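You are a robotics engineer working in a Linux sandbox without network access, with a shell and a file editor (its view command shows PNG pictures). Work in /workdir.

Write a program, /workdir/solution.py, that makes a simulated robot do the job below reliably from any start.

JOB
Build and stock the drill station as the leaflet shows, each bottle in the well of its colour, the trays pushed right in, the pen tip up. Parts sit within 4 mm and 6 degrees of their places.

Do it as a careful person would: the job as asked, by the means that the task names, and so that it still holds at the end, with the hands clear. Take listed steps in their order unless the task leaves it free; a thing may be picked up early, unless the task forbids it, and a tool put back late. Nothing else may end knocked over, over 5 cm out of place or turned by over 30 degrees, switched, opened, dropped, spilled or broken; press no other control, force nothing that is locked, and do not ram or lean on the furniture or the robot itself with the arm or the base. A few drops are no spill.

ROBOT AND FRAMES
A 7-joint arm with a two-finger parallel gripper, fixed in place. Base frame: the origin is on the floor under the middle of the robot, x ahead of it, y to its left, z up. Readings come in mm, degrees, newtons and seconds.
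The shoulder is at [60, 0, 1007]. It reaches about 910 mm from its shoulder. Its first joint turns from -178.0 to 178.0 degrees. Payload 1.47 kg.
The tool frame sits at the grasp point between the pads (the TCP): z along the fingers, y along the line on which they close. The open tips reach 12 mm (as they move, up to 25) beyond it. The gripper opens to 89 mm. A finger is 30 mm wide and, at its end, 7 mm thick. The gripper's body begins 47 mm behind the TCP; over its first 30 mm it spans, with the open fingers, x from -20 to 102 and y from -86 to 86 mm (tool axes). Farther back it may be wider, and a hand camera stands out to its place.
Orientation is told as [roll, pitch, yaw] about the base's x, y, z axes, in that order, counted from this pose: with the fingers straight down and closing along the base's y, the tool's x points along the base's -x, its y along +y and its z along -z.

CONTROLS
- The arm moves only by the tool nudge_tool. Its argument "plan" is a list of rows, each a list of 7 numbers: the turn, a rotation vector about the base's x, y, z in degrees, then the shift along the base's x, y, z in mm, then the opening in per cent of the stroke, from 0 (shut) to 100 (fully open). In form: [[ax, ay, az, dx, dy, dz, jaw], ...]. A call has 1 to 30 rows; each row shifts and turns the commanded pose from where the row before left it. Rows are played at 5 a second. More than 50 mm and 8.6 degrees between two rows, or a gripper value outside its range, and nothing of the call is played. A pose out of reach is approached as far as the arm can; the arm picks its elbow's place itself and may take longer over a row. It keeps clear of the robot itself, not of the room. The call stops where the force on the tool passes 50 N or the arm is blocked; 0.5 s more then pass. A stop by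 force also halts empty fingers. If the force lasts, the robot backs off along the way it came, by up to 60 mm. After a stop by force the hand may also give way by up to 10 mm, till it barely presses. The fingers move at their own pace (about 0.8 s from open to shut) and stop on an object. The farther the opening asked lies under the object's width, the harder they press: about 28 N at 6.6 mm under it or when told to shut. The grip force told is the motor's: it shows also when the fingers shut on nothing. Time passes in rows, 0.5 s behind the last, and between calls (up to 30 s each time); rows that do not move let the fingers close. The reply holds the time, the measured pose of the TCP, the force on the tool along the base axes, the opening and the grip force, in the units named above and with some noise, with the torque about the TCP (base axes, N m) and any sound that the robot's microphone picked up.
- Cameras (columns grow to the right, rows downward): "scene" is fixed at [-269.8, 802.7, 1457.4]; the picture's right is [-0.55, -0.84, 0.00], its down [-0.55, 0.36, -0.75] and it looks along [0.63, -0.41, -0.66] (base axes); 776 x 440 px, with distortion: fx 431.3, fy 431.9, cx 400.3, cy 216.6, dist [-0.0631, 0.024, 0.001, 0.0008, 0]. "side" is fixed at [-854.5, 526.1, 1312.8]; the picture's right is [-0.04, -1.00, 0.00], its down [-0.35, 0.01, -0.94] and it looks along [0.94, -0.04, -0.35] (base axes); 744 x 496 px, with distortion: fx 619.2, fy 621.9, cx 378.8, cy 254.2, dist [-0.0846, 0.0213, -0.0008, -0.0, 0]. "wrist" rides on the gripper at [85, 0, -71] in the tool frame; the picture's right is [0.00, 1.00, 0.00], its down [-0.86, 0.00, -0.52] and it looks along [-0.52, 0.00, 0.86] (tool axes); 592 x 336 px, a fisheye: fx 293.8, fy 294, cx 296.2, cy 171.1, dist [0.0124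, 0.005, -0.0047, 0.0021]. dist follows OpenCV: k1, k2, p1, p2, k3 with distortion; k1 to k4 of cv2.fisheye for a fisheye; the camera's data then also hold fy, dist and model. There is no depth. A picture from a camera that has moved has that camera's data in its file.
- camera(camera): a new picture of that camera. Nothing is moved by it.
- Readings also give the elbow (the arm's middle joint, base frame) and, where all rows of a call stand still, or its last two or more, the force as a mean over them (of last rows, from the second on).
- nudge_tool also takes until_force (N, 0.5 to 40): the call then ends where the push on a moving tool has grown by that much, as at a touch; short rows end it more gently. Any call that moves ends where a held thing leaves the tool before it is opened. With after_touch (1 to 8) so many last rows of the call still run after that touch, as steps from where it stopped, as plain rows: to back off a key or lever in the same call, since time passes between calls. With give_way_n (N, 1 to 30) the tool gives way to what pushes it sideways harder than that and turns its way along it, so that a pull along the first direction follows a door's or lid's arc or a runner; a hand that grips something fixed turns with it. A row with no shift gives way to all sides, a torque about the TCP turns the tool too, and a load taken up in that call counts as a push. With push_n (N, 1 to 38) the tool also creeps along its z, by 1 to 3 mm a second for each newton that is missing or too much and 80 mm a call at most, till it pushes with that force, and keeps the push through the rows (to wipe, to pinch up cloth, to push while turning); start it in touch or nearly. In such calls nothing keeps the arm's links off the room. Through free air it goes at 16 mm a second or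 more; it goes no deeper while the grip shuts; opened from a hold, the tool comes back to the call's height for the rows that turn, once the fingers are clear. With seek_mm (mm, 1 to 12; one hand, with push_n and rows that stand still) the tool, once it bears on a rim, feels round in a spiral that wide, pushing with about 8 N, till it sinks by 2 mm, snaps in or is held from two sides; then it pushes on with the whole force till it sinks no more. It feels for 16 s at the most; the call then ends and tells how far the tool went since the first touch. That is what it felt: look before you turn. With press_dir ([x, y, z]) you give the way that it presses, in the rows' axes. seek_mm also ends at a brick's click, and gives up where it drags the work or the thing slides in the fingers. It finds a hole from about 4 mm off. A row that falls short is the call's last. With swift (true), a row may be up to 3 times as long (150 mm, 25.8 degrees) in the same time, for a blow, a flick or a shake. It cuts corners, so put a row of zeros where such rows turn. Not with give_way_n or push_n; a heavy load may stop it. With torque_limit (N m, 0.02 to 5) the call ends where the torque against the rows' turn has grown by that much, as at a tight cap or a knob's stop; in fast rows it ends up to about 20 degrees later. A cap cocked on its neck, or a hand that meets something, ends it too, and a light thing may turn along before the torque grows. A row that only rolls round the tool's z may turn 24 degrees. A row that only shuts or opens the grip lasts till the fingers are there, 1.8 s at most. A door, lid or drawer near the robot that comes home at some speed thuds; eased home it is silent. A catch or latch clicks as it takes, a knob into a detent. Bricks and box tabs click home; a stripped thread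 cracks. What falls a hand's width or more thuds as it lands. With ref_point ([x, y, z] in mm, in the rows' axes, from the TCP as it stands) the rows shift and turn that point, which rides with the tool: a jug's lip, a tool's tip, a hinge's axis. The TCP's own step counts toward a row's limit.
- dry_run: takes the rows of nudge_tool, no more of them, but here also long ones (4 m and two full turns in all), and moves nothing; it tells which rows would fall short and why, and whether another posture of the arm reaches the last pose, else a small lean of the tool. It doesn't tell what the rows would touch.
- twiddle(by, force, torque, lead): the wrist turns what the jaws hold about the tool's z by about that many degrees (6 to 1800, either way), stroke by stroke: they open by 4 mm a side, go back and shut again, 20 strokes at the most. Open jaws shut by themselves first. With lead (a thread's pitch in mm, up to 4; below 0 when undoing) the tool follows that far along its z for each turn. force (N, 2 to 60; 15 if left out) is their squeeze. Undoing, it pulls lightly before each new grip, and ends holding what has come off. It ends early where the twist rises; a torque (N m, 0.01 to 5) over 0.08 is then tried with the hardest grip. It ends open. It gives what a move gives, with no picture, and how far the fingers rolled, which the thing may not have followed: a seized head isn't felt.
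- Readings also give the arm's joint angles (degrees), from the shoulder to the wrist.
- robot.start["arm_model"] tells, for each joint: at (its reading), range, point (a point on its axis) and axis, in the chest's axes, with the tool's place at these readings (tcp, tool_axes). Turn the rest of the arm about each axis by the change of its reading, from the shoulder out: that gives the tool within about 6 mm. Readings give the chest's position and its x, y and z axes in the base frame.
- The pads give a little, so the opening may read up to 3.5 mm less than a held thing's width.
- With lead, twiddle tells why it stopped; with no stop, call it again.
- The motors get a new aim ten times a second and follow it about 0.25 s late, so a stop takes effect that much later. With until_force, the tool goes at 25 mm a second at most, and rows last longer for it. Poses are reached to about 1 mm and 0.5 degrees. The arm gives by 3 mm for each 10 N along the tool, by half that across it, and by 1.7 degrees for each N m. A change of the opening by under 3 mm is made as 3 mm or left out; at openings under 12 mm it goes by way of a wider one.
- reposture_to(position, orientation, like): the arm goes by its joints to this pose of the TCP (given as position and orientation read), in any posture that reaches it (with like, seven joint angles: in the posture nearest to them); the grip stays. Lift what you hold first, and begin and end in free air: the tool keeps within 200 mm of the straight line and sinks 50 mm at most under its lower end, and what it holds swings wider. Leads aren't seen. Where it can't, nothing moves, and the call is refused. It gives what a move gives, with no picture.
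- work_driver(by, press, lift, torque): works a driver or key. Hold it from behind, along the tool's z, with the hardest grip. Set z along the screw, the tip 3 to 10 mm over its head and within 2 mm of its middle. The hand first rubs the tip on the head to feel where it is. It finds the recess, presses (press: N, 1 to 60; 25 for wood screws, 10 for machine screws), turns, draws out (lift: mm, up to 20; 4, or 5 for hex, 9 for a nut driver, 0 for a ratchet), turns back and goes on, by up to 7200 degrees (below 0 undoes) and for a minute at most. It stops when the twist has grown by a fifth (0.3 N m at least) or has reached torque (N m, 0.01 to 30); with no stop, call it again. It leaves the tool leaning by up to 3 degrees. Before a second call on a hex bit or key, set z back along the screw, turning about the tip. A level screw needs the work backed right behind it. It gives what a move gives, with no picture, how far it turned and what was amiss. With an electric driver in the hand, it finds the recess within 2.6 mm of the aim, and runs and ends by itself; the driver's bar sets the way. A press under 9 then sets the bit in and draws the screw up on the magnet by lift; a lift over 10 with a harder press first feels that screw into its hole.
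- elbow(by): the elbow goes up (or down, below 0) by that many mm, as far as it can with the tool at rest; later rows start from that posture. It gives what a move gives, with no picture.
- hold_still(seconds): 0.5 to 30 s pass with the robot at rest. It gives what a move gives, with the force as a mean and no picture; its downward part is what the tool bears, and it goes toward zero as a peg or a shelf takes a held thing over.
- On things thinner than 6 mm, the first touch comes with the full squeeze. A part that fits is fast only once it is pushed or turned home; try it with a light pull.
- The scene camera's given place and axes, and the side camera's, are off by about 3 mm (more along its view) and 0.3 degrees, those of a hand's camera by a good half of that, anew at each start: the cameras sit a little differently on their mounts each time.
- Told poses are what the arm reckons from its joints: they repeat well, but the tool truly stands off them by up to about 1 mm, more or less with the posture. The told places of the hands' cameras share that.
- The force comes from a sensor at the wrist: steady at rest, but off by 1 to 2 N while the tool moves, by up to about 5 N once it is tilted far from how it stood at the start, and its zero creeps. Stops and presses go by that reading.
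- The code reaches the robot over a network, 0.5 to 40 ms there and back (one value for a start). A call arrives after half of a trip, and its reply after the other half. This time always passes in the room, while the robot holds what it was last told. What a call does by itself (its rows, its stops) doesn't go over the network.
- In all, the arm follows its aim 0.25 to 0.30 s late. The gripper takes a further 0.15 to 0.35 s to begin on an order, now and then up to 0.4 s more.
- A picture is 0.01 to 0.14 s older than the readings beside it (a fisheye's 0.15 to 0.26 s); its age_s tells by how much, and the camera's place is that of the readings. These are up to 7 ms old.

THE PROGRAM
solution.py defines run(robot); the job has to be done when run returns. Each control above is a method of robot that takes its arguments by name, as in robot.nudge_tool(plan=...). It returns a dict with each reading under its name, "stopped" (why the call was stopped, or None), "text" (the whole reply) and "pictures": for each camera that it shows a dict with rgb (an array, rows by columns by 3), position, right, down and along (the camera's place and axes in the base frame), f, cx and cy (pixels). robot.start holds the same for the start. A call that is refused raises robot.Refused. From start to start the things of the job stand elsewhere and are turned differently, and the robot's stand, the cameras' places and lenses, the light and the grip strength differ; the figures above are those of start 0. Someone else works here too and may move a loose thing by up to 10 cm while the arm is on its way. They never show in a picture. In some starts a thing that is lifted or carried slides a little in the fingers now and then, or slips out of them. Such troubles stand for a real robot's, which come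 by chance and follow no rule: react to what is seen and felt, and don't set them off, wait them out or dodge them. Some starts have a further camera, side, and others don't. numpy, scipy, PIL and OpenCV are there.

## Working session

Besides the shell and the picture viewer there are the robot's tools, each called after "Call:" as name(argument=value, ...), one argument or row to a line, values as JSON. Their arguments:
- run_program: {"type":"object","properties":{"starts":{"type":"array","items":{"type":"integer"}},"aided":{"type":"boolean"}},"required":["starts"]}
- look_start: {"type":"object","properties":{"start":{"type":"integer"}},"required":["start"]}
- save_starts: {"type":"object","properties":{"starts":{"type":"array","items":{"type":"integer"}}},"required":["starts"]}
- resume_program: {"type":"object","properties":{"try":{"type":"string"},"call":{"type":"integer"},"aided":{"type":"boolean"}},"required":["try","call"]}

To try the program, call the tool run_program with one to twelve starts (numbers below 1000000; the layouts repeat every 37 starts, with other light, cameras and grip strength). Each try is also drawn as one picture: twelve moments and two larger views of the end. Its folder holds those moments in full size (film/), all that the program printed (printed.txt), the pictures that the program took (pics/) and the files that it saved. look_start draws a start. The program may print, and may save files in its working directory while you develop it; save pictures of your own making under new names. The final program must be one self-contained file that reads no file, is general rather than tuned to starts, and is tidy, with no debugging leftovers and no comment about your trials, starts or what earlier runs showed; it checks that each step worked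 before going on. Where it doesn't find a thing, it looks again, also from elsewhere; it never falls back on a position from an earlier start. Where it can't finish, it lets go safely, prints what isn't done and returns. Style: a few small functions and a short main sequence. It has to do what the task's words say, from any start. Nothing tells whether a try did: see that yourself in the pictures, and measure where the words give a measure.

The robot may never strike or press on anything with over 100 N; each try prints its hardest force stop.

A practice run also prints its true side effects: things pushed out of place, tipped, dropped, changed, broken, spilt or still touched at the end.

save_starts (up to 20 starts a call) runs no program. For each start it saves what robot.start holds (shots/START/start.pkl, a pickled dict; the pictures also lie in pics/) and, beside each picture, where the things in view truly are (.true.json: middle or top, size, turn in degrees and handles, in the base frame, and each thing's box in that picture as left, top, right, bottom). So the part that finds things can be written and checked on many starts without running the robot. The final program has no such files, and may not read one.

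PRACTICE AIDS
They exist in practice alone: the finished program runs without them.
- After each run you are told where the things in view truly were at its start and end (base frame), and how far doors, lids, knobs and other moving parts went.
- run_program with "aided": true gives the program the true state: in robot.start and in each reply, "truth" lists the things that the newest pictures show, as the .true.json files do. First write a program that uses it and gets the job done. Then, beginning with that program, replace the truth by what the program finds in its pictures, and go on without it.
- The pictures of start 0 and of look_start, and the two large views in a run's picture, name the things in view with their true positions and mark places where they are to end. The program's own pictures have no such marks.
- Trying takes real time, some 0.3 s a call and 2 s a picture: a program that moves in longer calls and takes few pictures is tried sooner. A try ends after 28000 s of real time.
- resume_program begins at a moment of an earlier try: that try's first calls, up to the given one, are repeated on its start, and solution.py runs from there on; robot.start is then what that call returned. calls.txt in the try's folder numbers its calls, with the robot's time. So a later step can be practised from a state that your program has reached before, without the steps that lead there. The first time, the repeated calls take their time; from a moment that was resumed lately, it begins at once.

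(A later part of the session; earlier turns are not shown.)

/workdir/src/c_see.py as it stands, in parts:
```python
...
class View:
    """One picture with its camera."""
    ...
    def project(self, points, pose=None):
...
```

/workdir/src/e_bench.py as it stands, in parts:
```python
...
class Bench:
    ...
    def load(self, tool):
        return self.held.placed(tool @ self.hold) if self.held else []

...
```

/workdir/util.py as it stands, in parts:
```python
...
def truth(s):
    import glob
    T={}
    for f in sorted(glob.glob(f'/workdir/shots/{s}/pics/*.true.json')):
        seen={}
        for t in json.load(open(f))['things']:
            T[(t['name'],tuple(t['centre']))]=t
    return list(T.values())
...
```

Call:
run_program(
  starts=[70,71,72,73,75,77,78,80,82,85,92,99],
  aided=true,
)

```text
start 70: the program ran to its end; ended at 1031 s after 835 calls; force stops 0; side effects: none; picture: runs/029_start70/film.png
truly, at the start (base frame, mm): station base middle [409.0, 336.0, 751.0], turned -38.0 degrees; railed tower side middle [604.0, 224.0, 806.0], turned -45.0 degrees; railed tower side middle [647.0, 182.0, 806.0], turned -45.0 degrees; tower back middle [695.0, 135.0, 801.0], turned -45.0 degrees; tower roof middle [527.0, 111.0, 756.0], turned -45.0 degrees; blue tower tray middle [291.0, 513.0, 752.0], turned -45.0 degrees; pink tower tray middle [119.0, 465.0, 752.0], turned -45.0 degrees; yellow tower tray middle [228.0, 575.0, 752.0], turned -45.0 degrees; teal tower tray middle [178.0, 326.0, 751.0], turned -154.0 degrees; red drill bottle middle [56.0, 490.0, 771.0], turned 92.0 degrees; orange drill bottle middle [615.0, -19.0, 771.0], turned -45.0 degrees; yellow drill bottle middle [163.0, 680.0, 771.0],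 turned 167.0 degrees; green drill bottle middle [590.0, 60.0, 771.0], turned 100.0 degrees; teal drill bottle middle [8.0, 514.0, 771.0], turned -50.0 degrees; blue drill bottle middle [682.0, 7.0, 771.0], turned -15.0 degrees; purple drill bottle middle [671.0, 70.0, 771.0], turned 109.0 degrees
truly, at the end (base frame, mm): station base middle [409.0, 336.0, 751.0], turned -38.0 degrees; railed tower side middle [381.0, 349.0, 806.0], turned -38.0 degrees; railed tower side middle [428.0, 311.0, 806.0], turned 142.0 degrees; tower back middle [438.0, 371.0, 801.0], turned -38.0 degrees; tower roof middle [405.0, 330.0, 866.0], turned -38.0 degrees; blue tower tray middle [398.0, 322.0, 779.0], turned -38.0 degrees; pink tower tray middle [398.0, 321.0, 800.0], turned -38.0 degrees; yellow tower tray middle [399.0, 321.0, 821.0], turned -38.0 degrees; teal tower tray middle [398.0, 320.0, 842.0], turned -38.0 degrees; red drill bottle middle [315.0, 412.0, 771.0], turned 6.0 degrees; orange drill bottle middle [351.0, 385.0, 771.0], turned -15.0 degrees; yellow drill bottle middle [470.0, 290.0, 771.0], turned 124.0 degrees; green drill bottle middle [506.0, 263.0, 771.0], turned 84.0 degrees; teal drill bottle middle [288.0, 377.0, 771.0], turned -94.0 degrees; blue drill bottle middle [323.0, 349.0, 771.0], turned 47.0 degrees; purple drill bottle middle [443.0, 255.0, 771.0], turned 110.0 degrees
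not done: nothing

start 71: the program ran to its end; ended at 1198 s after 916 calls; force stops 0; side effects: none; picture: runs/029_start71/film.png
truly, at the start (base frame, mm): station base middle [484.0, -12.0, 751.0], turned -86.0 degrees; railed tower side middle [551.0, -215.0, 806.0], turned -89.0 degrees; railed tower side middle [552.0, -275.0, 806.0], turned -89.0 degrees; tower back middle [553.0, -342.0, 801.0], turned -89.0 degrees; tower roof middle [349.0, -249.0, 756.0], turned 24.0 degrees; blue tower tray middle [518.0, 207.0, 752.0], turned -90.0 degrees; pink tower tray middle [318.0, 353.0, 752.0], turned 2.0 degrees; yellow tower tray middle [518.0, 295.0, 752.0], turned -90.0 degrees; teal tower tray middle [323.0, 189.0, 752.0], turned 23.0 degrees; red drill bottle middle [400.0, 375.0, 771.0], turned -90.0 degrees; orange drill bottle middle [379.0, -427.0, 771.0], turned -175.0 degrees; yellow drill bottle middle [531.0, 414.0, 771.0], turned 39.0 degrees; green drill bottle middle [392.0, -356.0, 771.0], turned 158.0 degrees; teal drill bottle middle [381.0, 447.0, 754.0], turned 176.0 degrees; blue drill bottle middle [494.0, -402.0, 771.0], turned 47.0 degrees; purple drill bottle middle [453.0, -334.0, 771.0], turned -89.0 degrees
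truly, at the end (base frame, mm): station base middle [484.0, -12.0, 751.0], turned -86.0 degrees; railed tower side middle [474.0, 18.0, 806.0], turned -86.0 degrees; railed tower side middle [479.0, -42.0, 806.0], turned 95.0 degrees; tower back middle [529.0, -8.0, 801.0], turned -86.0 degrees; tower roof middle [476.0, -12.0, 866.0], turned 94.0 degrees; blue tower tray middle [466.0, -12.0, 779.0], turned -86.0 degrees; pink tower tray middle [466.0, -13.0, 800.0], turned -86.0 degrees; yellow tower tray middle [466.0, -12.0, 821.0], turned -86.0 degrees; teal tower tray middle [465.0, -12.0, 842.0], turned -86.0 degrees; red drill bottle middle [477.0, 109.0, 771.0], turned -138.0 degrees; orange drill bottle middle [481.0, 64.0, 771.0], turned -143.0 degrees; yellow drill bottle middle [492.0, -87.0, 771.0], turned -11.0 degrees; green drill bottle middle [495.0, -132.0, 771.0], turned -128.0 degrees; teal drill bottle middle [432.0, 106.0, 771.0], turned 62.0 degrees; blue drill bottle middle [436.0, 60.0, 771.0], turned 106.0 degrees; purple drill bottle middle [447.0, -91.0, 771.0], turned -41.0 degrees
the pink tray has shifted in the fingers
the pink tray has shifted in the fingers
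not done: nothing

start 72: the program ran to its end; ended at 1240 s after 958 calls; force stops 0; side effects: none; picture: runs/029_start72/film.png
truly, at the start (base frame, mm): station base middle [400.0, 455.0, 751.0], turned -46.0 degrees; railed tower side middle [571.0, 334.0, 806.0], turned -45.0 degrees; railed tower side middle [614.0, 291.0, 806.0], turned -45.0 degrees; tower back middle [661.0, 244.0, 801.0], turned -45.0 degrees; tower roof middle [494.0, 221.0, 756.0], turned -45.0 degrees; blue tower tray middle [269.0, 616.0, 752.0], turned -46.0 degrees; pink tower tray middle [97.0, 571.0, 752.0], turned -46.0 degrees; yellow tower tray middle [219.0, 722.0, 752.0], turned -14.0 degrees; teal tower tray middle [158.0, 508.0, 752.0], turned -46.0 degrees; red drill bottle middle [61.0, 627.0, 771.0], turned -129.0 degrees; orange drill bottle middle [607.0, 81.0, 771.0], turned -20.0 degrees; yellow drill bottle middle [103.0, 789.0, 754.0], turned 55.0 degrees; green drill bottle middle [547.0, 111.0, 771.0], turned 14.0 degrees; teal drill bottle middle [17.0, 606.0, 771.0], turned -46.0 degrees; blue drill bottle middle [627.0, 136.0, 771.0], turned -45.0 degrees; purple drill bottle middle [576.0, 165.0, 771.0], turned -57.0 degrees
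truly, at the end (base frame, mm): station base middle [400.0, 455.0, 751.0], turned -46.0 degrees; railed tower side middle [373.0, 471.0, 806.0], turned -46.0 degrees; railed tower side middle [415.0, 428.0, 806.0], turned 134.0 degrees; tower back middle [433.0, 487.0, 802.0], turned -46.0 degrees; tower roof middle [394.0, 450.0, 866.0], turned -46.0 degrees; blue tower tray middle [386.0, 443.0, 779.0], turned -46.0 degrees; pink tower tray middle [387.0, 443.0, 800.0], turned -45.0 degrees; yellow tower tray middle [387.0, 442.0, 821.0], turned -46.0 degrees; teal tower tray middle [386.0, 442.0, 842.0], turned -46.0 degrees; red drill bottle middle [317.0, 544.0, 771.0], turned -11.0 degrees; orange drill bottle middle [349.0, 511.0, 771.0], turned 104.0 degrees; yellow drill bottle middle [455.0, 402.0, 771.0], turned -34.0 degrees; green drill bottle middle [485.0, 370.0, 771.0], turned 137.0 degrees; teal drill bottle middle [285.0, 512.0, 771.0], turned 4.0 degrees; blue drill bottle middle [316.0, 480.0, 771.0], turned 33.0 degrees; purple drill bottle middle [422.0, 371.0, 771.0], turned -23.0 degrees
the yellow bottle has shifted in the fingers
the pen slipped out of the fingers
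not done: nothing

start 73: the program ran to its end; ended at 1111 s after 891 calls; force stops 0; side effects: none; picture: runs/029_start73/film.png
truly, at the start (base frame, mm): station base middle [497.0, 429.0, 751.0], turned -46.0 degrees; railed tower side middle [681.0, 316.0, 806.0], turned -44.0 degrees; railed tower side middle [724.0, 275.0, 806.0], turned -44.0 degrees; tower back middle [772.0, 228.0, 801.0], turned -44.0 degrees; tower roof middle [605.0, 202.0, 756.0], turned -44.0 degrees; blue tower tray middle [361.0, 583.0, 752.0], turned -45.0 degrees; pink tower tray middle [190.0, 536.0, 752.0], turned -45.0 degrees; yellow tower tray middle [331.0, 702.0, 752.0], turned -29.0 degrees; teal tower tray middle [278.0, 424.0, 750.0], turned 137.0 degrees; red drill bottle middle [159.0, 619.0, 771.0], turned -45.0 degrees; orange drill bottle middle [702.0, 85.0, 771.0], turned 44.0 degrees; yellow drill bottle middle [255.0, 755.0, 771.0], turned 127.0 degrees; green drill bottle middle [549.0, 131.0, 771.0], turned 78.0 degrees; teal drill bottle middle [101.0, 602.0, 771.0], turned -11.0 degrees; blue drill bottle middle [742.0, 137.0, 771.0], turned -38.0 degrees; purple drill bottle middle [696.0, 163.0, 771.0], turned -44.0 degrees
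truly, at the end (base frame, mm): station base middle [497.0, 429.0, 751.0], turned -46.0 degrees; railed tower side middle [470.0, 446.0, 806.0], turned -46.0 degrees; railed tower side middle [512.0, 402.0, 806.0], turned 134.0 degrees; tower back middle [529.0, 461.0, 801.0], turned 134.0 degrees; tower roof middle [491.0, 424.0, 866.0], turned -46.0 degrees; blue tower tray middle [483.0, 417.0, 779.0], turned -46.0 degrees; pink tower tray middle [484.0, 416.0, 800.0], turned -46.0 degrees; yellow tower tray middle [483.0, 417.0, 821.0], turned -46.0 degrees; teal tower tray middle [484.0, 416.0, 842.0], turned -46.0 degrees; red drill bottle middle [414.0, 518.0, 771.0], turned -104.0 degrees; orange drill bottle middle [445.0, 485.0, 771.0], turned 60.0 degrees; yellow drill bottle middle [551.0, 376.0, 771.0], turned 99.0 degrees; green drill bottle middle [583.0, 344.0, 771.0], turned 125.0 degrees; teal drill bottle middle [382.0, 487.0, 771.0], turned -41.0 degrees; blue drill bottle middle [413.0, 454.0, 771.0], turned -7.0 degrees; purple drill bottle middle [519.0, 346.0, 771.0], turned -16.0 degrees
the yellow bottle is not where it was
the back has shifted in the fingers
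not done: nothing

start 75: the program ran to its end; ended at 1193 s after 920 calls; force stops 0; side effects: none; picture: runs/029_start75/film.png
truly, at the start (base frame, mm): station base middle [505.0, -13.0, 751.0], turned -91.0 degrees; railed tower side middle [590.0, -218.0, 806.0], turned -90.0 degrees; railed tower side middle [590.0, -278.0, 806.0], turned -90.0 degrees; tower back middle [590.0, -345.0, 801.0], turned -90.0 degrees; tower roof middle [455.0, -243.0, 756.0], turned -90.0 degrees; blue tower tray middle [602.0, 204.0, 752.0], turned -91.0 degrees; pink tower tray middle [449.0, 295.0, 752.0], turned -91.0 degrees; yellow tower tray middle [604.0, 292.0, 752.0], turned -91.0 degrees; teal tower tray middle [447.0, 207.0, 752.0], turned -91.0 degrees; red drill bottle middle [501.0, 408.0, 771.0], turned 168.0 degrees; orange drill bottle middle [417.0, -352.0, 771.0], turned 81.0 degrees; yellow drill bottle middle [642.0, 410.0, 771.0], turned 26.0 degrees; green drill bottle middle [375.0, -304.0, 771.0], turned 87.0 degrees; teal drill bottle middle [422.0, 404.0, 771.0], turned 138.0 degrees; blue drill bottle middle [496.0, -455.0, 754.0], turned -173.0 degrees; purple drill bottle middle [515.0, -330.0, 771.0], turned -70.0 degrees
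truly, at the end (base frame, mm): station base middle [505.0, -13.0, 751.0], turned -91.0 degrees; railed tower side middle [497.0, 17.0, 806.0], turned -91.0 degrees; railed tower side middle [497.0, -43.0, 806.0], turned 89.0 degrees; tower back middle [550.0, -14.0, 802.0], turned -91.0 degrees; tower roof middle [498.0, -14.0, 866.0], turned -91.0 degrees; blue tower tray middle [486.0, -12.0, 779.0], turned -91.0 degrees; pink tower tray middle [487.0, -13.0, 800.0], turned -91.0 degrees; yellow tower tray middle [487.0, -12.0, 821.0], turned -91.0 degrees; teal tower tray middle [486.0, -13.0, 842.0], turned -91.0 degrees; red drill bottle middle [508.0, 108.0, 771.0], turned 173.0 degrees; orange drill bottle middle [508.0, 62.0, 771.0], turned 171.0 degrees; yellow drill bottle middle [507.0, -89.0, 771.0], turned -109.0 degrees; green drill bottle middle [506.0, -134.0, 771.0], turned 148.0 degrees; teal drill bottle middle [464.0, 108.0, 771.0], turned 106.0 degrees; blue drill bottle middle [462.0, 63.0, 771.0], turned 33.0 degrees; purple drill bottle middle [461.0, -89.0, 771.0], turned 51.0 degrees
the red bottle is not where it was
not done: nothing

start 77: the program ran to its end; ended at 1228 s after 954 calls; force stops 0; side effects: none; picture: runs/029_start77/film.png
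truly, at the start (base frame, mm): station base middle [436.0, 483.0, 751.0], turned -43.0 degrees; railed tower side middle [607.0, 369.0, 806.0], turned -45.0 degrees; railed tower side middle [649.0, 327.0, 806.0], turned -45.0 degrees; tower back middle [697.0, 279.0, 801.0], turned -45.0 degrees; tower roof middle [529.0, 256.0, 756.0], turned -45.0 degrees; blue tower tray middle [291.0, 654.0, 752.0], turned -45.0 degrees; pink tower tray middle [119.0, 607.0, 752.0], turned -45.0 degrees; yellow tower tray middle [257.0, 766.0, 752.0], turned -63.0 degrees; teal tower tray middle [181.0, 544.0, 752.0], turned -45.0 degrees; red drill bottle middle [88.0, 689.0, 771.0], turned -45.0 degrees; orange drill bottle middle [665.0, 88.0, 754.0], turned -134.0 degrees; yellow drill bottle middle [177.0, 810.0, 771.0], turned 108.0 degrees; green drill bottle middle [546.0, 113.0, 771.0], turned -89.0 degrees; teal drill bottle middle [11.0, 648.0, 771.0], turned 44.0 degrees; blue drill bottle middle [756.0, 176.0, 754.0], turned 50.0 degrees; purple drill bottle middle [614.0, 200.0, 771.0], turned -117.0 degrees
truly, at the end (base frame, mm): station base middle [436.0, 483.0, 751.0], turned -43.0 degrees; railed tower side middle [409.0, 498.0, 806.0], turned -43.0 degrees; railed tower side middle [453.0, 457.0, 806.0], turned 137.0 degrees; tower back middle [467.0, 517.0, 802.0], turned -43.0 degrees; tower roof middle [431.0, 478.0, 866.0], turned -43.0 degrees; blue tower tray middle [425.0, 469.0, 779.0], turned -43.0 degrees; pink tower tray middle [425.0, 470.0, 800.0], turned -43.0 degrees; yellow tower tray middle [424.0, 470.0, 821.0], turned -43.0 degrees; teal tower tray middle [425.0, 469.0, 842.0], turned -43.0 degrees; red drill bottle middle [349.0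, 568.0, 771.0], turned -112.0 degrees; orange drill bottle middle [382.0, 537.0, 771.0], turned -8.0 degrees; yellow drill bottle middle [493.0, 433.0, 771.0], turned -11.0 degrees; green drill bottle middle [527.0, 403.0, 771.0], turned -121.0 degrees; teal drill bottle middle [319.0, 534.0, 771.0], turned -1.0 degrees; blue drill bottle middle [352.0, 504.0, 771.0], turned 169.0 degrees; purple drill bottle middle [463.0, 401.0, 771.0], turned -88.0 degrees
not done: nothing

start 78: the program ran to its end; ended at 1386 s after 1011 calls; force stops 0; side effects: none; picture: runs/029_start78/film.png
truly, at the start (base frame, mm): station base middle [452.0, 363.0, 751.0], turned -47.0 degrees; railed tower side middle [642.0, 263.0, 806.0], turned -45.0 degrees; railed tower side middle [684.0, 221.0, 806.0], turned -45.0 degrees; tower back middle [732.0, 173.0, 801.0], turned -45.0 degrees; tower roof middle [564.0, 150.0, 756.0], turned -45.0 degrees; blue tower tray middle [329.0, 549.0, 752.0], turned -42.0 degrees; pink tower tray middle [142.0, 499.0, 752.0], turned 136.0 degrees; yellow tower tray middle [300.0, 669.0, 752.0], turned -135.0 degrees; teal tower tray middle [217.0, 386.0, 752.0], turned 68.0 degrees; red drill bottle middle [125.0, 679.0, 754.0], turned -125.0 degrees; orange drill bottle middle [625.0, -35.0, 771.0], turned -74.0 degrees; yellow drill bottle middle [207.0, 715.0, 771.0], turned -33.0 degrees; green drill bottle middle [608.0, 64.0, 771.0], turned -45.0 degrees; teal drill bottle middle [85.0, 541.0, 771.0], turned -109.0 degrees; blue drill bottle middle [735.0, 6.0, 754.0], turned -132.0 degrees; purple drill bottle middle [674.0, 128.0, 771.0], turned -148.0 degrees
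truly, at the end (base frame, mm): station base middle [452.0, 363.0, 751.0], turned -48.0 degrees; railed tower side middle [426.0, 380.0, 806.0], turned -48.0 degrees; railed tower side middle [466.0, 335.0, 806.0], turned 133.0 degrees; tower back middle [485.0, 393.0, 801.0], turned -48.0 degrees; tower roof middle [447.0, 358.0, 866.0], turned -48.0 degrees; blue tower tray middle [438.0, 351.0, 779.0], turned -48.0 degrees; pink tower tray middle [438.0, 351.0, 800.0], turned -48.0 degrees; yellow tower tray middle [439.0, 350.0, 821.0], turned -47.0 degrees; teal tower tray middle [439.0, 349.0, 842.0], turned -47.0 degrees; red drill bottle middle [372.0, 453.0, 771.0], turned 136.0 degrees; orange drill bottle middle [403.0, 420.0, 771.0], turned 42.0 degrees; yellow drill bottle middle [505.0, 309.0, 771.0], turned -77.0 degrees; green drill bottle middle [535.0, 275.0, 771.0], turned 44.0 degrees; teal drill bottle middle [339.0, 423.0, 771.0], turned -140.0 degrees; blue drill bottle middle [369.0, 390.0, 771.0], turned 32.0 degrees; purple drill bottle middle [472.0, 277.0, 771.0], turned -166.0 degrees
the red bottle slipped out of the fingers
the red bottle slipped out of the fingers
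the yellow tray slipped out of the fingers
not done: nothing

start 80: the program ran to its end; ended at 1262 s after 970 calls; force stops 0; side effects: none; picture: runs/029_start80/film.png
truly, at the start (base frame, mm): station base middle [507.0, 9.0, 751.0], turned -90.0 degrees; railed tower side middle [544.0, -205.0, 806.0], turned -87.0 degrees; railed tower side middle [547.0, -265.0, 806.0], turned -87.0 degrees; tower back middle [550.0, -332.0, 801.0], turned -87.0 degrees; tower roof middle [410.0, -236.0, 756.0], turned -87.0 degrees; blue tower tray middle [511.0, 216.0, 752.0], turned -95.0 degrees; pink tower tray middle [364.0, 317.0, 752.0], turned -95.0 degrees; yellow tower tray middle [519.0, 303.0, 752.0], turned -95.0 degrees; teal tower tray middle [357.0, 229.0, 752.0], turned -95.0 degrees; red drill bottle middle [440.0, 409.0, 771.0], turned -41.0 degrees; orange drill bottle middle [369.0, -461.0, 754.0], turned -174.0 degrees; yellow drill bottle middle [551.0, 412.0, 771.0], turned -5.0 degrees; green drill bottle middle [384.0, -329.0, 771.0], turned -87.0 degrees; teal drill bottle middle [330.0, 380.0, 771.0], turned -5.0 degrees; blue drill bottle middle [452.0, -388.0, 771.0], turned -87.0 degrees; purple drill bottle middle [449.0, -326.0, 771.0], turned -87.0 degrees
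truly, at the end (base frame, mm): station base middle [507.0, 9.0, 751.0], turned -90.0 degrees; railed tower side middle [499.0, 40.0, 806.0], turned -90.0 degrees; railed tower side middle [499.0, -21.0, 806.0], turned 90.0 degrees; tower back middle [553.0, 9.0, 802.0], turned -90.0 degrees; tower roof middle [499.0, 9.0, 866.0], turned 90.0 degrees; blue tower tray middle [489.0, 10.0, 779.0], turned -90.0 degrees; pink tower tray middle [489.0, 10.0, 800.0], turned -90.0 degrees; yellow tower tray middle [489.0, 10.0, 821.0], turned -90.0 degrees; teal tower tray middle [489.0, 9.0, 842.0], turned -90.0 degrees; red drill bottle middle [508.0, 130.0, 771.0], turned -72.0 degrees; orange drill bottle middle [508.0, 86.0, 771.0], turned 125.0 degrees; yellow drill bottle middle [509.0, -67.0, 771.0], turned -51.0 degrees; green drill bottle middle [510.0, -111.0, 771.0], turned -103.0 degrees; teal drill bottle middle [463.0, 131.0, 771.0], turned -37.0 degrees; blue drill bottle middle [463.0, 86.0, 771.0], turned -15.0 degrees; purple drill bottle middle [464.0, -67.0, 771.0], turned -1.0 degrees
the left side has shifted in the fingers
the yellow tray slipped out of the fingers
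the yellow tray slipped out of the fingers
not done: nothing

start 82: the program ran to its end; ended at 1032 s after 839 calls; force stops 0; side effects: none; picture: runs/029_start82/film.png
truly, at the start (base frame, mm): station base middle [389.0, 382.0, 751.0], turned -45.0 degrees; railed tower side middle [586.0, 270.0, 806.0], turned -49.0 degrees; railed tower side middle [625.0, 224.0, 806.0], turned -49.0 degrees; tower back middle [669.0, 174.0, 801.0], turned -49.0 degrees; tower roof middle [500.0, 163.0, 756.0], turned -49.0 degrees; blue tower tray middle [279.0, 555.0, 752.0], turned -48.0 degrees; pink tower tray middle [104.0, 518.0, 752.0], turned -48.0 degrees; yellow tower tray middle [220.0, 621.0, 752.0], turned -48.0 degrees; teal tower tray middle [129.0, 398.0, 752.0], turned 75.0 degrees; red drill bottle middle [74.0, 612.0, 771.0], turned 32.0 degrees; orange drill bottle middle [571.0, 59.0, 771.0], turned 33.0 degrees; yellow drill bottle middle [165.0, 737.0, 771.0], turned 28.0 degrees; green drill bottle middle [480.0, 46.0, 771.0], turned 144.0 degrees; teal drill bottle middle [-12.0, 578.0, 771.0], turned 78.0 degrees; blue drill bottle middle [627.0, 69.0, 771.0], turned -49.0 degrees; purple drill bottle middle [586.0, 116.0, 771.0], turned -49.0 degrees
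truly, at the end (base frame, mm): station base middle [389.0, 382.0, 751.0], turned -45.0 degrees; railed tower side middle [405.0, 355.0, 806.0], turned 135.0 degrees; railed tower side middle [362.0, 398.0, 806.0], turned -45.0 degrees; tower back middle [421.0, 414.0, 801.0], turned -45.0 degrees; tower roof middle [384.0, 377.0, 866.0], turned -45.0 degrees; blue tower tray middle [375.0, 370.0, 779.0], turned -45.0 degrees; pink tower tray middle [376.0, 368.0, 800.0], turned -45.0 degrees; yellow tower tray middle [376.0, 369.0, 821.0], turned -45.0 degrees; teal tower tray middle [376.0, 368.0, 842.0], turned -45.0 degrees; red drill bottle middle [306.0, 469.0, 771.0], turned 90.0 degrees; orange drill bottle middle [337.0, 437.0, 771.0], turned 153.0 degrees; yellow drill bottle middle [444.0, 329.0, 771.0], turned -1.0 degrees; green drill bottle middle [476.0, 298.0, 771.0], turned -96.0 degrees; teal drill bottle middle [273.0, 437.0, 771.0], turned 44.0 degrees; blue drill bottle middle [305.0, 406.0, 771.0], turned 31.0 degrees; purple drill bottle middle [412.0, 298.0, 771.0], turned 23.0 degrees
not done: nothing

start 85: the program ran to its end; ended at 1201 s after 921 calls; force stops 0; side effects: none; picture: runs/029_start85/film.png
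truly, at the start (base frame, mm): station base middle [460.0, 453.0, 751.0], turned -45.0 degrees; railed tower side middle [642.0, 334.0, 806.0], turned -45.0 degrees; railed tower side middle [684.0, 291.0, 806.0], turned -45.0 degrees; tower back middle [732.0, 244.0, 801.0], turned -45.0 degrees; tower roof middle [524.0, 196.0, 756.0], turned -89.0 degrees; blue tower tray middle [327.0, 634.0, 752.0], turned -41.0 degrees; pink tower tray middle [178.0, 581.0, 752.0], turned 145.0 degrees; yellow tower tray middle [260.0, 691.0, 752.0], turned -41.0 degrees; teal tower tray middle [225.0, 517.0, 752.0], turned -41.0 degrees; red drill bottle middle [147.0, 664.0, 771.0], turned 160.0 degrees; orange drill bottle middle [648.0, -1.0, 754.0], turned -136.0 degrees; yellow drill bottle middle [214.0, 760.0, 771.0], turned -41.0 degrees; green drill bottle middle [636.0, 146.0, 771.0], turned 177.0 degrees; teal drill bottle middle [61.0, 647.0, 771.0], turned -124.0 degrees; blue drill bottle middle [706.0, 115.0, 771.0], turned 117.0 degrees; purple drill bottle middle [680.0, 192.0, 771.0], turned -78.0 degrees
truly, at the end (base frame, mm): station base middle [460.0, 453.0, 751.0], turned -45.0 degrees; railed tower side middle [433.0, 468.0, 806.0], turned -45.0 degrees; railed tower side middle [476.0, 426.0, 806.0], turned 135.0 degrees; tower back middle [492.0, 485.0, 801.0], turned 135.0 degrees; tower roof middle [454.0, 448.0, 866.0], turned -45.0 degrees; blue tower tray middle [448.0, 439.0, 779.0], turned -45.0 degrees; pink tower tray middle [446.0, 439.0, 800.0], turned -45.0 degrees; yellow tower tray middle [447.0, 440.0, 821.0], turned -45.0 degrees; teal tower tray middle [447.0, 439.0, 842.0], turned -45.0 degrees; red drill bottle middle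 [376.0, 539.0, 771.0], turned -145.0 degrees; orange drill bottle middle [407.0, 507.0, 771.0], turned 101.0 degrees; yellow drill bottle middle [514.0, 400.0, 771.0], turned -159.0 degrees; green drill bottle middle [547.0, 368.0, 771.0], turned -72.0 degrees; teal drill bottle middle [344.0, 508.0, 771.0], turned -156.0 degrees; blue drill bottle middle [376.0, 476.0, 771.0], turned 176.0 degrees; purple drill bottle middle [484.0, 369.0, 771.0], turned -49.0 degrees
the teal tray is not where it was
not done: nothing

start 92: the program ran to its end; ended at 1078 s after 859 calls; force stops 0; side effects: none; picture: runs/029_start92/film.png
truly, at the start (base frame, mm): station base middle [384.0, 371.0, 751.0], turned -39.0 degrees; railed tower side middle [565.0, 262.0, 806.0], turned -44.0 degrees; railed tower side middle [608.0, 220.0, 806.0], turned -44.0 degrees; tower back middle [656.0, 173.0, 801.0], turned -44.0 degrees; tower roof middle [489.0, 147.0, 756.0], turned -44.0 degrees; blue tower tray middle [259.0, 564.0, 752.0], turned -45.0 degrees; pink tower tray middle [87.0, 517.0, 752.0], turned -45.0 degrees; yellow tower tray middle [197.0, 626.0, 752.0], turned -45.0 degrees; teal tower tray middle [145.0, 366.0, 750.0], turned -69.0 degrees; red drill bottle middle [57.0, 600.0, 771.0], turned -45.0 degrees; orange drill bottle middle [579.0, -22.0, 771.0], turned -54.0 degrees; yellow drill bottle middle [156.0, 698.0, 771.0], turned -45.0 degrees; green drill bottle middle [479.0, 38.0, 771.0], turned 98.0 degrees; teal drill bottle middle [7.0, 550.0, 771.0], turned -45.0 degrees; blue drill bottle middle [647.0, 43.0, 771.0], turned 152.0 degrees; purple drill bottle middle [579.0, 108.0, 771.0], turned -44.0 degrees
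truly, at the end (base frame, mm): station base middle [384.0, 371.0, 751.0], turned -39.0 degrees; railed tower side middle [402.0, 346.0, 806.0], turned 141.0 degrees; railed tower side middle [356.0, 384.0, 806.0], turned -39.0 degrees; tower back middle [413.0, 406.0, 802.0], turned -39.0 degrees; tower roof middle [380.0, 365.0, 866.0], turned -39.0 degrees; blue tower tray middle [372.0, 358.0, 779.0], turned -39.0 degrees; pink tower tray middle [373.0, 357.0, 800.0], turned -39.0 degrees; yellow tower tray middle [372.0, 358.0, 821.0], turned -39.0 degrees; teal tower tray middle [373.0, 358.0, 842.0], turned -39.0 degrees; red drill bottle middle [292.0, 450.0, 771.0], turned 17.0 degrees; orange drill bottle middle [327.0, 420.0, 771.0], turned 79.0 degrees; yellow drill bottle middle [444.0, 325.0, 771.0], turned -89.0 degrees; green drill bottle middle [480.0, 297.0, 771.0], turned -141.0 degrees; teal drill bottle middle [263.0, 414.0, 771.0], turned -77.0 degrees; blue drill bottle middle [298.0, 386.0, 771.0], turned -152.0 degrees; purple drill bottle middle [416.0, 290.0, 771.0], turned 56.0 degrees
not done: nothing

start 99: the program ran to its end; ended at 1189 s after 920 calls; force stops 0; side effects: none; picture: runs/029_start99/film.png
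truly, at the start (base frame, mm): station base middle [471.0, 383.0, 751.0], turned -40.0 degrees; railed tower side middle [642.0, 263.0, 806.0], turned -45.0 degrees; railed tower side middle [684.0, 221.0, 806.0], turned -45.0 degrees; tower back middle [732.0, 173.0, 801.0], turned -45.0 degrees; tower roof middle [505.0, 96.0, 756.0], turned 80.0 degrees; blue tower tray middle [332.0, 561.0, 752.0], turned -43.0 degrees; pink tower tray middle [162.0, 506.0, 752.0], turned -43.0 degrees; yellow tower tray middle [267.0, 621.0, 752.0], turned -43.0 degrees; teal tower tray middle [271.0, 365.0, 749.0], turned 59.0 degrees; red drill bottle middle [101.0, 592.0, 771.0], turned -142.0 degrees; orange drill bottle middle [701.0, 29.0, 771.0], turned 91.0 degrees; yellow drill bottle middle [223.0, 691.0, 771.0], turned -43.0 degrees; green drill bottle middle [604.0, 49.0, 771.0], turned -40.0 degrees; teal drill bottle middle [80.0, 526.0, 771.0], turned 85.0 degrees; blue drill bottle middle [787.0, 64.0, 754.0], turned 46.0 degrees; purple drill bottle middle [654.0, 110.0, 771.0], turned -45.0 degrees
truly, at the end (base frame, mm): station base middle [471.0, 383.0, 751.0], turned -40.0 degrees; railed tower side middle [489.0, 357.0, 806.0], turned 140.0 degrees; railed tower side middle [444.0, 396.0, 806.0], turned -40.0 degrees; tower back middle [500.0, 417.0, 801.0], turned -40.0 degrees; tower roof middle [466.0, 376.0, 866.0], turned 140.0 degrees; blue tower tray middle [459.0, 369.0, 779.0], turned -40.0 degrees; pink tower tray middle [460.0, 369.0, 800.0], turned -40.0 degrees; yellow tower tray middle [460.0, 368.0, 821.0], turned -40.0 degrees; teal tower tray middle [460.0, 367.0, 842.0], turned -40.0 degrees; red drill bottle middle [381.0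, 462.0, 771.0], turned -80.0 degrees; orange drill bottle middle [415.0, 433.0, 771.0], turned 58.0 degrees; yellow drill bottle middle [530.0, 335.0, 771.0], turned -88.0 degrees; green drill bottle middle [566.0, 307.0, 771.0], turned 67.0 degrees; teal drill bottle middle [352.0, 428.0, 771.0], turned 55.0 degrees; blue drill bottle middle [386.0, 398.0, 771.0], turned 178.0 degrees; purple drill bottle middle [503.0, 300.0, 771.0], turned 64.0 degrees
the blue tray has shifted in the fingers
not done: nothing
```

```bash
cd /workdir && cp -r src src_029 && cat > ends2.py <<'E'
from dev import *
import os
ims=[]
for d in sorted(glob.glob('runs/'+sys.argv[1])):
    f=sorted(glob.glob(d+'/film/*.png'))[-1]; im=cv2.imread(f)
    js=sorted(glob.glob(d+'/pics/*_scene.json'))
    c=json.load(open(js[0])) if js else None
    s=int(d.split('start')[1])
    # the station: found by the truth that the tool printed is not at hand here, so use the layout's saved start
    b=[t for t in truth(s%37) if t['name']=='station base'][0]
    c['rgb']=im[...,::-1]; c.setdefault('model','opencv'); 
    if 'f' not in c: c['f']=c['fx']
    v=View(c); u,w=v.project(np.array([[*b['centre'][:2],810.]]))[0].astype(int)
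    pad=cv2.copyMakeBorder(im,100,100,100,100,0)
    crop=cv2.resize(pad[w+100-62:w+100+62,u+100-74:u+100+74],None,fx=3,fy=3,interpolation=cv2.INTER_CUBIC)
    cv2.putText(crop,d[5:],(4,18),0,.55,(0,255,255),2); ims.append(crop)
while len(ims)%4: ims.append(ims[0]*0)
cv2.imwrite('a.png',np.vstack([np.hstack(ims[i:i+4]) for i in range(0,len(ims),4)]))
E
ls runs/029_start70/pics | head -8; cat runs/029_start70/pics/000_scene.json | head -30; python ends2.py '029_*'
```

```text
000_scene.json
000_scene.png
000_side.json
000_side.png
000_wrist.json
000_wrist.png
005_wrist.json
005_wrist.png
{"position": [-130.4, 931.7, 1381.0], "right": [-0.7831, -0.6218, 0.0], "down": [-0.376, 0.4735, -0.7965], "along": [0.4953, -0.6238, -0.6046], "f": 436.8, "cx": 400.3, "cy": 216.6, "fy": 437.3, "dist": [-0.0631, 0.024, 0.001, 0.0008, 0], "model": "radial", "age_s": 0.123}
```

View /workdir/a.png

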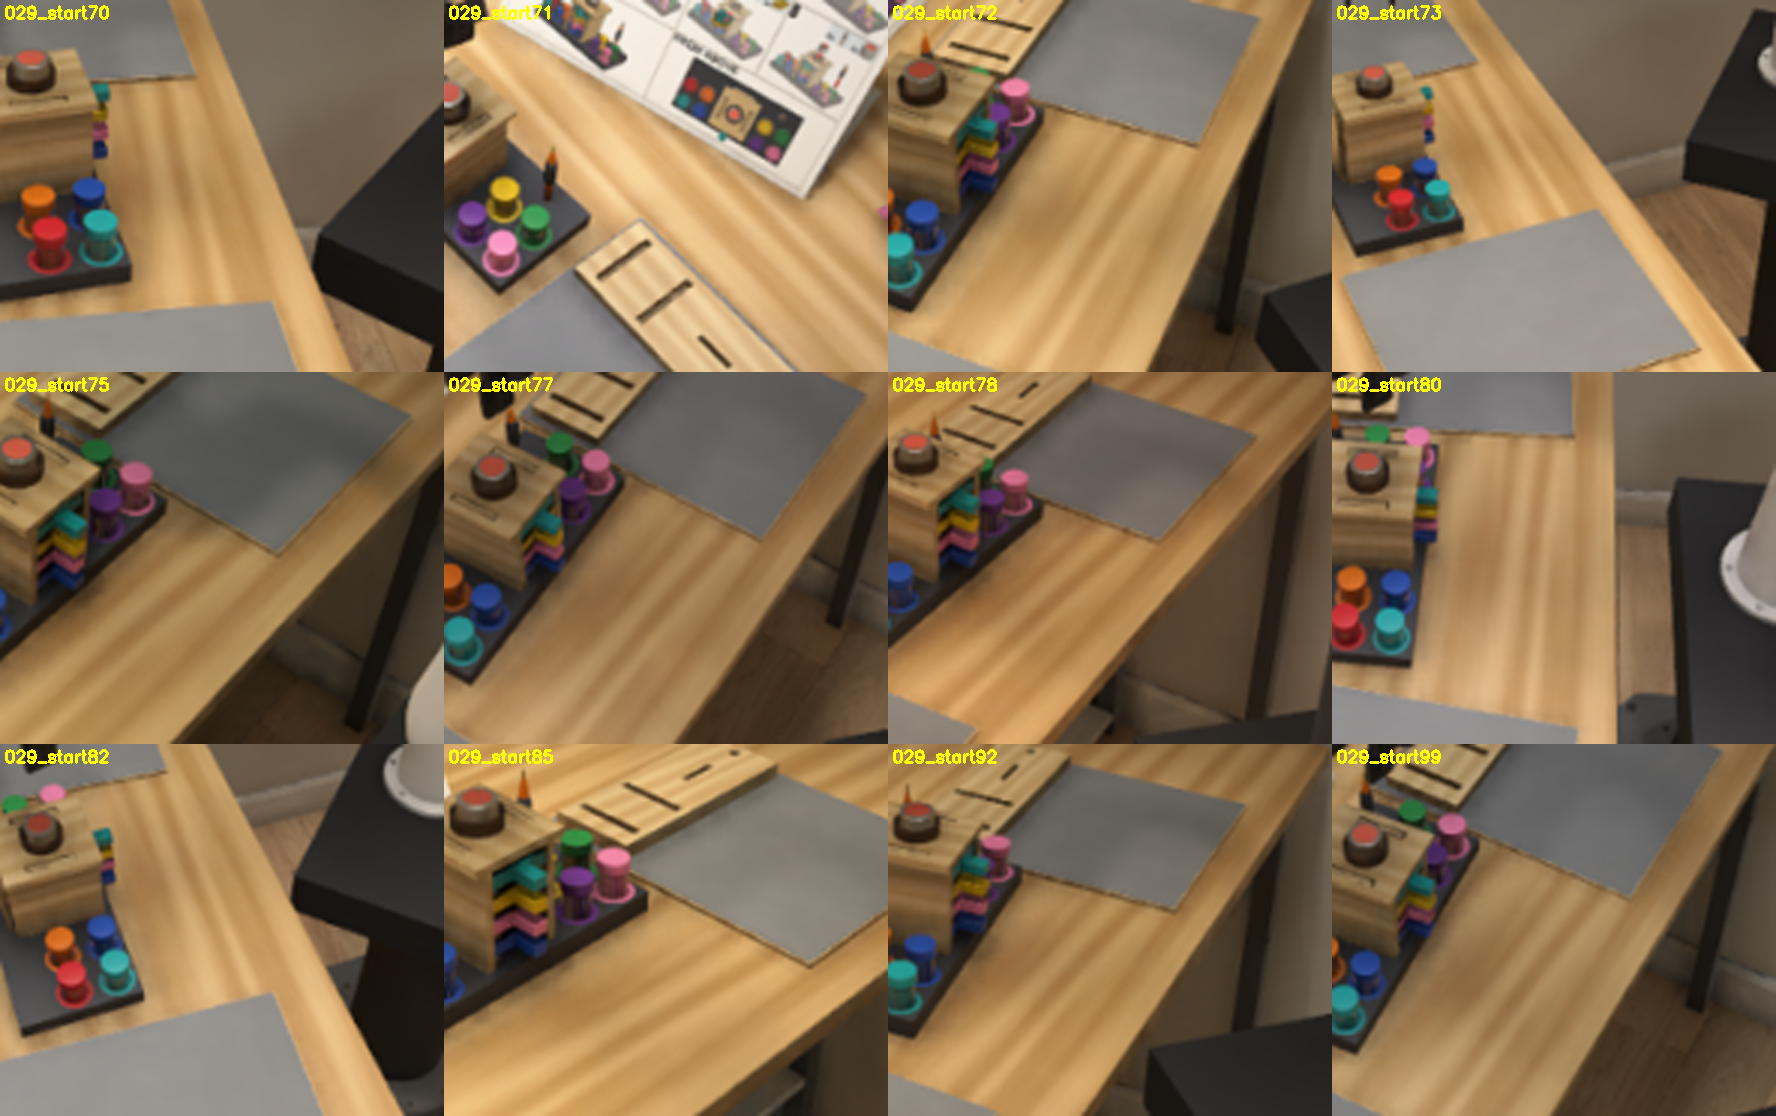

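```bash
cd /workdir && python - <<'E'
import cv2,glob
print(cv2.imread(sorted(glob.glob('runs/029_start70/film/*.png'))[-1]).shape, cv2.imread('runs/029_start70/pics/000_scene.png').shape)
E
for r in 72 78 80 71; do echo == $r; grep -E "SETBACK|RAKE|PARK|PLAN none|search" runs/029_start$r/log.txt | awk '$1>60' | cut -c1-120; done; grep -h MISFIT runs/029_*/log.txt | awk '{v=$(NF-3); if (v+0>0.5) print}' | head
```

```text
(400, 640, 3) (440, 776, 3)
== 72
 206.5 PLAN yellow bottle PARK[52.0, -95.0, -8.0]up0.0 lean 30/0 cost 10.1 w 50.7 [95.0, 54.0, -8.0, 65.0, -17.0, 37.0, 
 276.9 SETBACK the yellow bottle has shifted in the fingers
 279.9 ONWARD PARK [51.8, -95.4, -7.7] lean 0
 305.3  search yellow bottle 3 ([52.0, -95.6, -7.7], 'yaw -150 tilt 90.0 score 0.70')
1098.7 SETBACK the pen slipped out of the fingers
1111.3  search pen 3 ([214.7, 65.6, 5.4], 'yaw -175 tilt 89.2 score 0.67')
== 78
  98.0 SETBACK the red bottle slipped out of the fingers
 114.2  search red bottle 3 ([-479.0, -48.0, -7.7], 'yaw -140 tilt 90.0 score 0.54')
 114.2 PLAN red bottle PARK[5.0, -108.0, -8.0]up0.0 lean 0/0 cost 5.8 w 28.6 [91.0, 52.0, -0.0, 57.0, 0.0, 71.0, 99.0] [
 187.0 SETBACK the red bottle slipped out of the fingers
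 201.1  search red bottle 3 ([62.5, -104.1, -22.0], 'yaw 1 tilt 0.0 score 0.81')
 458.2 PLAN blue bottle PARK[55.0, -108.0, -8.0]up0.0 lean 0/0 cost 5.0 w 28.6 [-0.0, 51.0, -0.0, 60.0, 0.0, 70.0, 44.0]
 551.2  search blue bottle 3 ([55.0, -108.8, -7.7], 'yaw -180 tilt 90.0 score 0.65')
1082.7 PLAN yellow tray PARK[30.0, -135.0, -17.0]up1.0 lean 0/0 cost 8.4 w 56.0 [70.0, 61.0, -0.0, 48.0, 0.0, 71.0, -65.
1140.2 SETBACK the yellow tray slipped out of the fingers
1158.6  search yellow tray 3 ([30.2, -139.8, -22.0], 'yaw 90 tilt 0.0 score 0.87')
== 80
 122.9 PLAN orange bottle PARK[5.0, -108.0, -8.0]up0.0 lean 0/0 cost 4.9 w 28.6 [-57.0, 25.0, 1.0, 102.0, -0.0, 53.0, -1
 211.5  search orange bottle 3 ([4.7, -108.2, -7.7], 'yaw 0 tilt 90.0 score 0.80')
 652.0 SETBACK the left side has shifted in the fingers
 968.2 SETBACK the yellow tray slipped out of the fingers
 981.8  search yellow tray 3 ([-174.7, 81.4, -16.0], 'yaw -7 tilt 0.0 score 0.91')
1010.7 SETBACK the yellow tray slipped out of the fingers
1025.2  search yellow tray 3 ([-179.2, 57.9, -16.0], 'yaw 3 tilt 0.0 score 0.90')
== 71
 282.9 PLAN teal bottle PARK[55.0, -108.0, -8.0]up0.0 lean 0/0 cost 5.9 w 28.6 [60.0, 24.0, -5.0, 103.0, 3.0, 52.0, 146.
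 373.0  search teal bottle 3 ([-112.9, -49.6, -21.1], 'yaw 3 tilt 3.8 score 0.20')
 394.1  search teal bottle 3 ([56.1, -106.4, -7.7], 'yaw -179 tilt 90.0 score 0.57')
 466.6 SETBACK no free way
 914.9 SETBACK the pink tray has shifted in the fingers
 933.7 SETBACK the pink tray has shifted in the fingers
1054.5 MISFIT pen 2.99 [97.4, 44.8, 9.4]
1173.8 MISFIT pen 2.97 [96.3, 46.1, 8.9]
```

```bash
cd /workdir && sed -i 's#im=cv2.imread(f)$#im=cv2.imread(f)#' ends2.py && grep -H "MISFIT pen" runs/029_*/log.txt runs/028_*/log.txt runs/027_*/log.txt| cut -c6-90
```

```text
029_start70/log.txt: 987.0 MISFIT pen 0.14 [98.2, 44.6, -2.4]
029_start71/log.txt:1151.4 MISFIT pen 0.12 [97.9, 44.2, -2.8]
029_start72/log.txt:1193.4 MISFIT pen 0.45 [98.9, 43.7, -4.0]
029_start73/log.txt:1054.5 MISFIT pen 2.99 [97.4, 44.8, 9.4]
029_start73/log.txt:1060.4 MISFIT pen 0.1 [98.3, 44.1, -2.6]
029_start75/log.txt:1141.7 MISFIT pen 0.09 [97.8, 44.3, -2.5]
029_start77/log.txt:1173.8 MISFIT pen 2.97 [96.3, 46.1, 8.9]
029_start77/log.txt:1178.4 MISFIT pen 0.12 [98.0, 44.3, -2.6]
029_start78/log.txt:1334.5 MISFIT pen 0.19 [97.7, 44.1, -2.0]
029_start80/log.txt:1213.9 MISFIT pen 0.11 [98.4, 44.2, -2.4]
029_start82/log.txt: 978.7 MISFIT pen 0.15 [97.6, 44.4, -2.7]
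029_start85/log.txt:1150.5 MISFIT pen 0.19 [98.2, 44.1, -2.1]
029_start92/log.txt:1032.7 MISFIT pen 0.25 [97.6, 44.8, -2.8]
029_start99/log.txt:1136.1 MISFIT pen 0.1 [97.9, 44.2, -2.2]
028_start53/log.txt:1252.5 MISFIT pen 0.12 [98.3, 43.9, -2.7]
028_start54/log.txt:1012.3 MISFIT pen 0.1 [97.9, 44.5, -2.4]
028_start56/log.txt: 983.7 MISFIT pen 0.12 [97.9, 44.2, -2.1]
028_start57/log.txt:1187.2 MISFIT pen 0.09 [98.2, 44.4, -2.6]
028_start58/log.txt:1065.1 MISFIT pen 0.13 [97.7, 44.4, -2.4]
028_start60/log.txt:1447.1 MISFIT pen 2.99 [96.7, 46.3, 9.0]
028_start60/log.txt:1451.6 MISFIT pen 0.15 [98.5, 44.1, -2.7]
028_start61/log.txt:1344.5 MISFIT pen 0.16 [97.6, 44.5, -2.6]
028_start63/log.txt:1077.2 MISFIT pen 0.16 [98.2, 44.3, -2.9]
028_start65/log.txt:1367.4 MISFIT pen 0.15 [97.9, 44.7, -2.7]
028_start67/log.txt:1004.9 MISFIT pen 0.06 [97.9, 44.2, -2.4]
028_start89/log.txt:1243.4 MISFIT pen 0.18 [98.1, 44.1, -2.1]
027_start37/log.txt:1097.3 MISFIT pen 0.1 [98.0, 44.3, -2.2]
027_start39/log.txt:1109.8 MISFIT pen 0.09 [98.1, 44.6, -2.6]
027_start40/log.txt:1157.9 MISFIT pen 2.96 [96.8, 45.1, 9.1]
027_start40/log.txt:1162.3 MISFIT pen 0.17 [98.2, 43.9, -2.7]
027_start42/log.txt:1304.6 MISFIT pen 0.14 [98.0, 43.8, -2.9]
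027_start44/log.txt:1298.2 MISFIT pen 0.09 [97.9, 44.3, -2.5]
027_start45/log.txt: 982.9 MISFIT pen 0.14 [98.0, 44.3, -3.0]
027_start46/log.txt:1022.1 MISFIT pen 0.06 [98.2, 44.1, -2.4]
027_start47/log.txt:1102.2 MISFIT pen 0.17 [97.5, 44.0, -2.7]
027_start49/log.txt:1206.4 MISFIT pen 0.11 [98.1, 44.2, -2.2]
027_start50/log.txt: 972.7 MISFIT pen 0.15 [98.3, 44.6, -2.6]
027_start51/log.txt:1100.9 MISFIT pen None [97.7, 44.7, -3.7]
027_start51/log.txt:1105.8 MISFIT pen 0.19 [97.9, 43.9, -2.8]
027_start52/log.txt:1746.4 MISFIT pen 0.11 [97.9, 44.2, -2.2]
```

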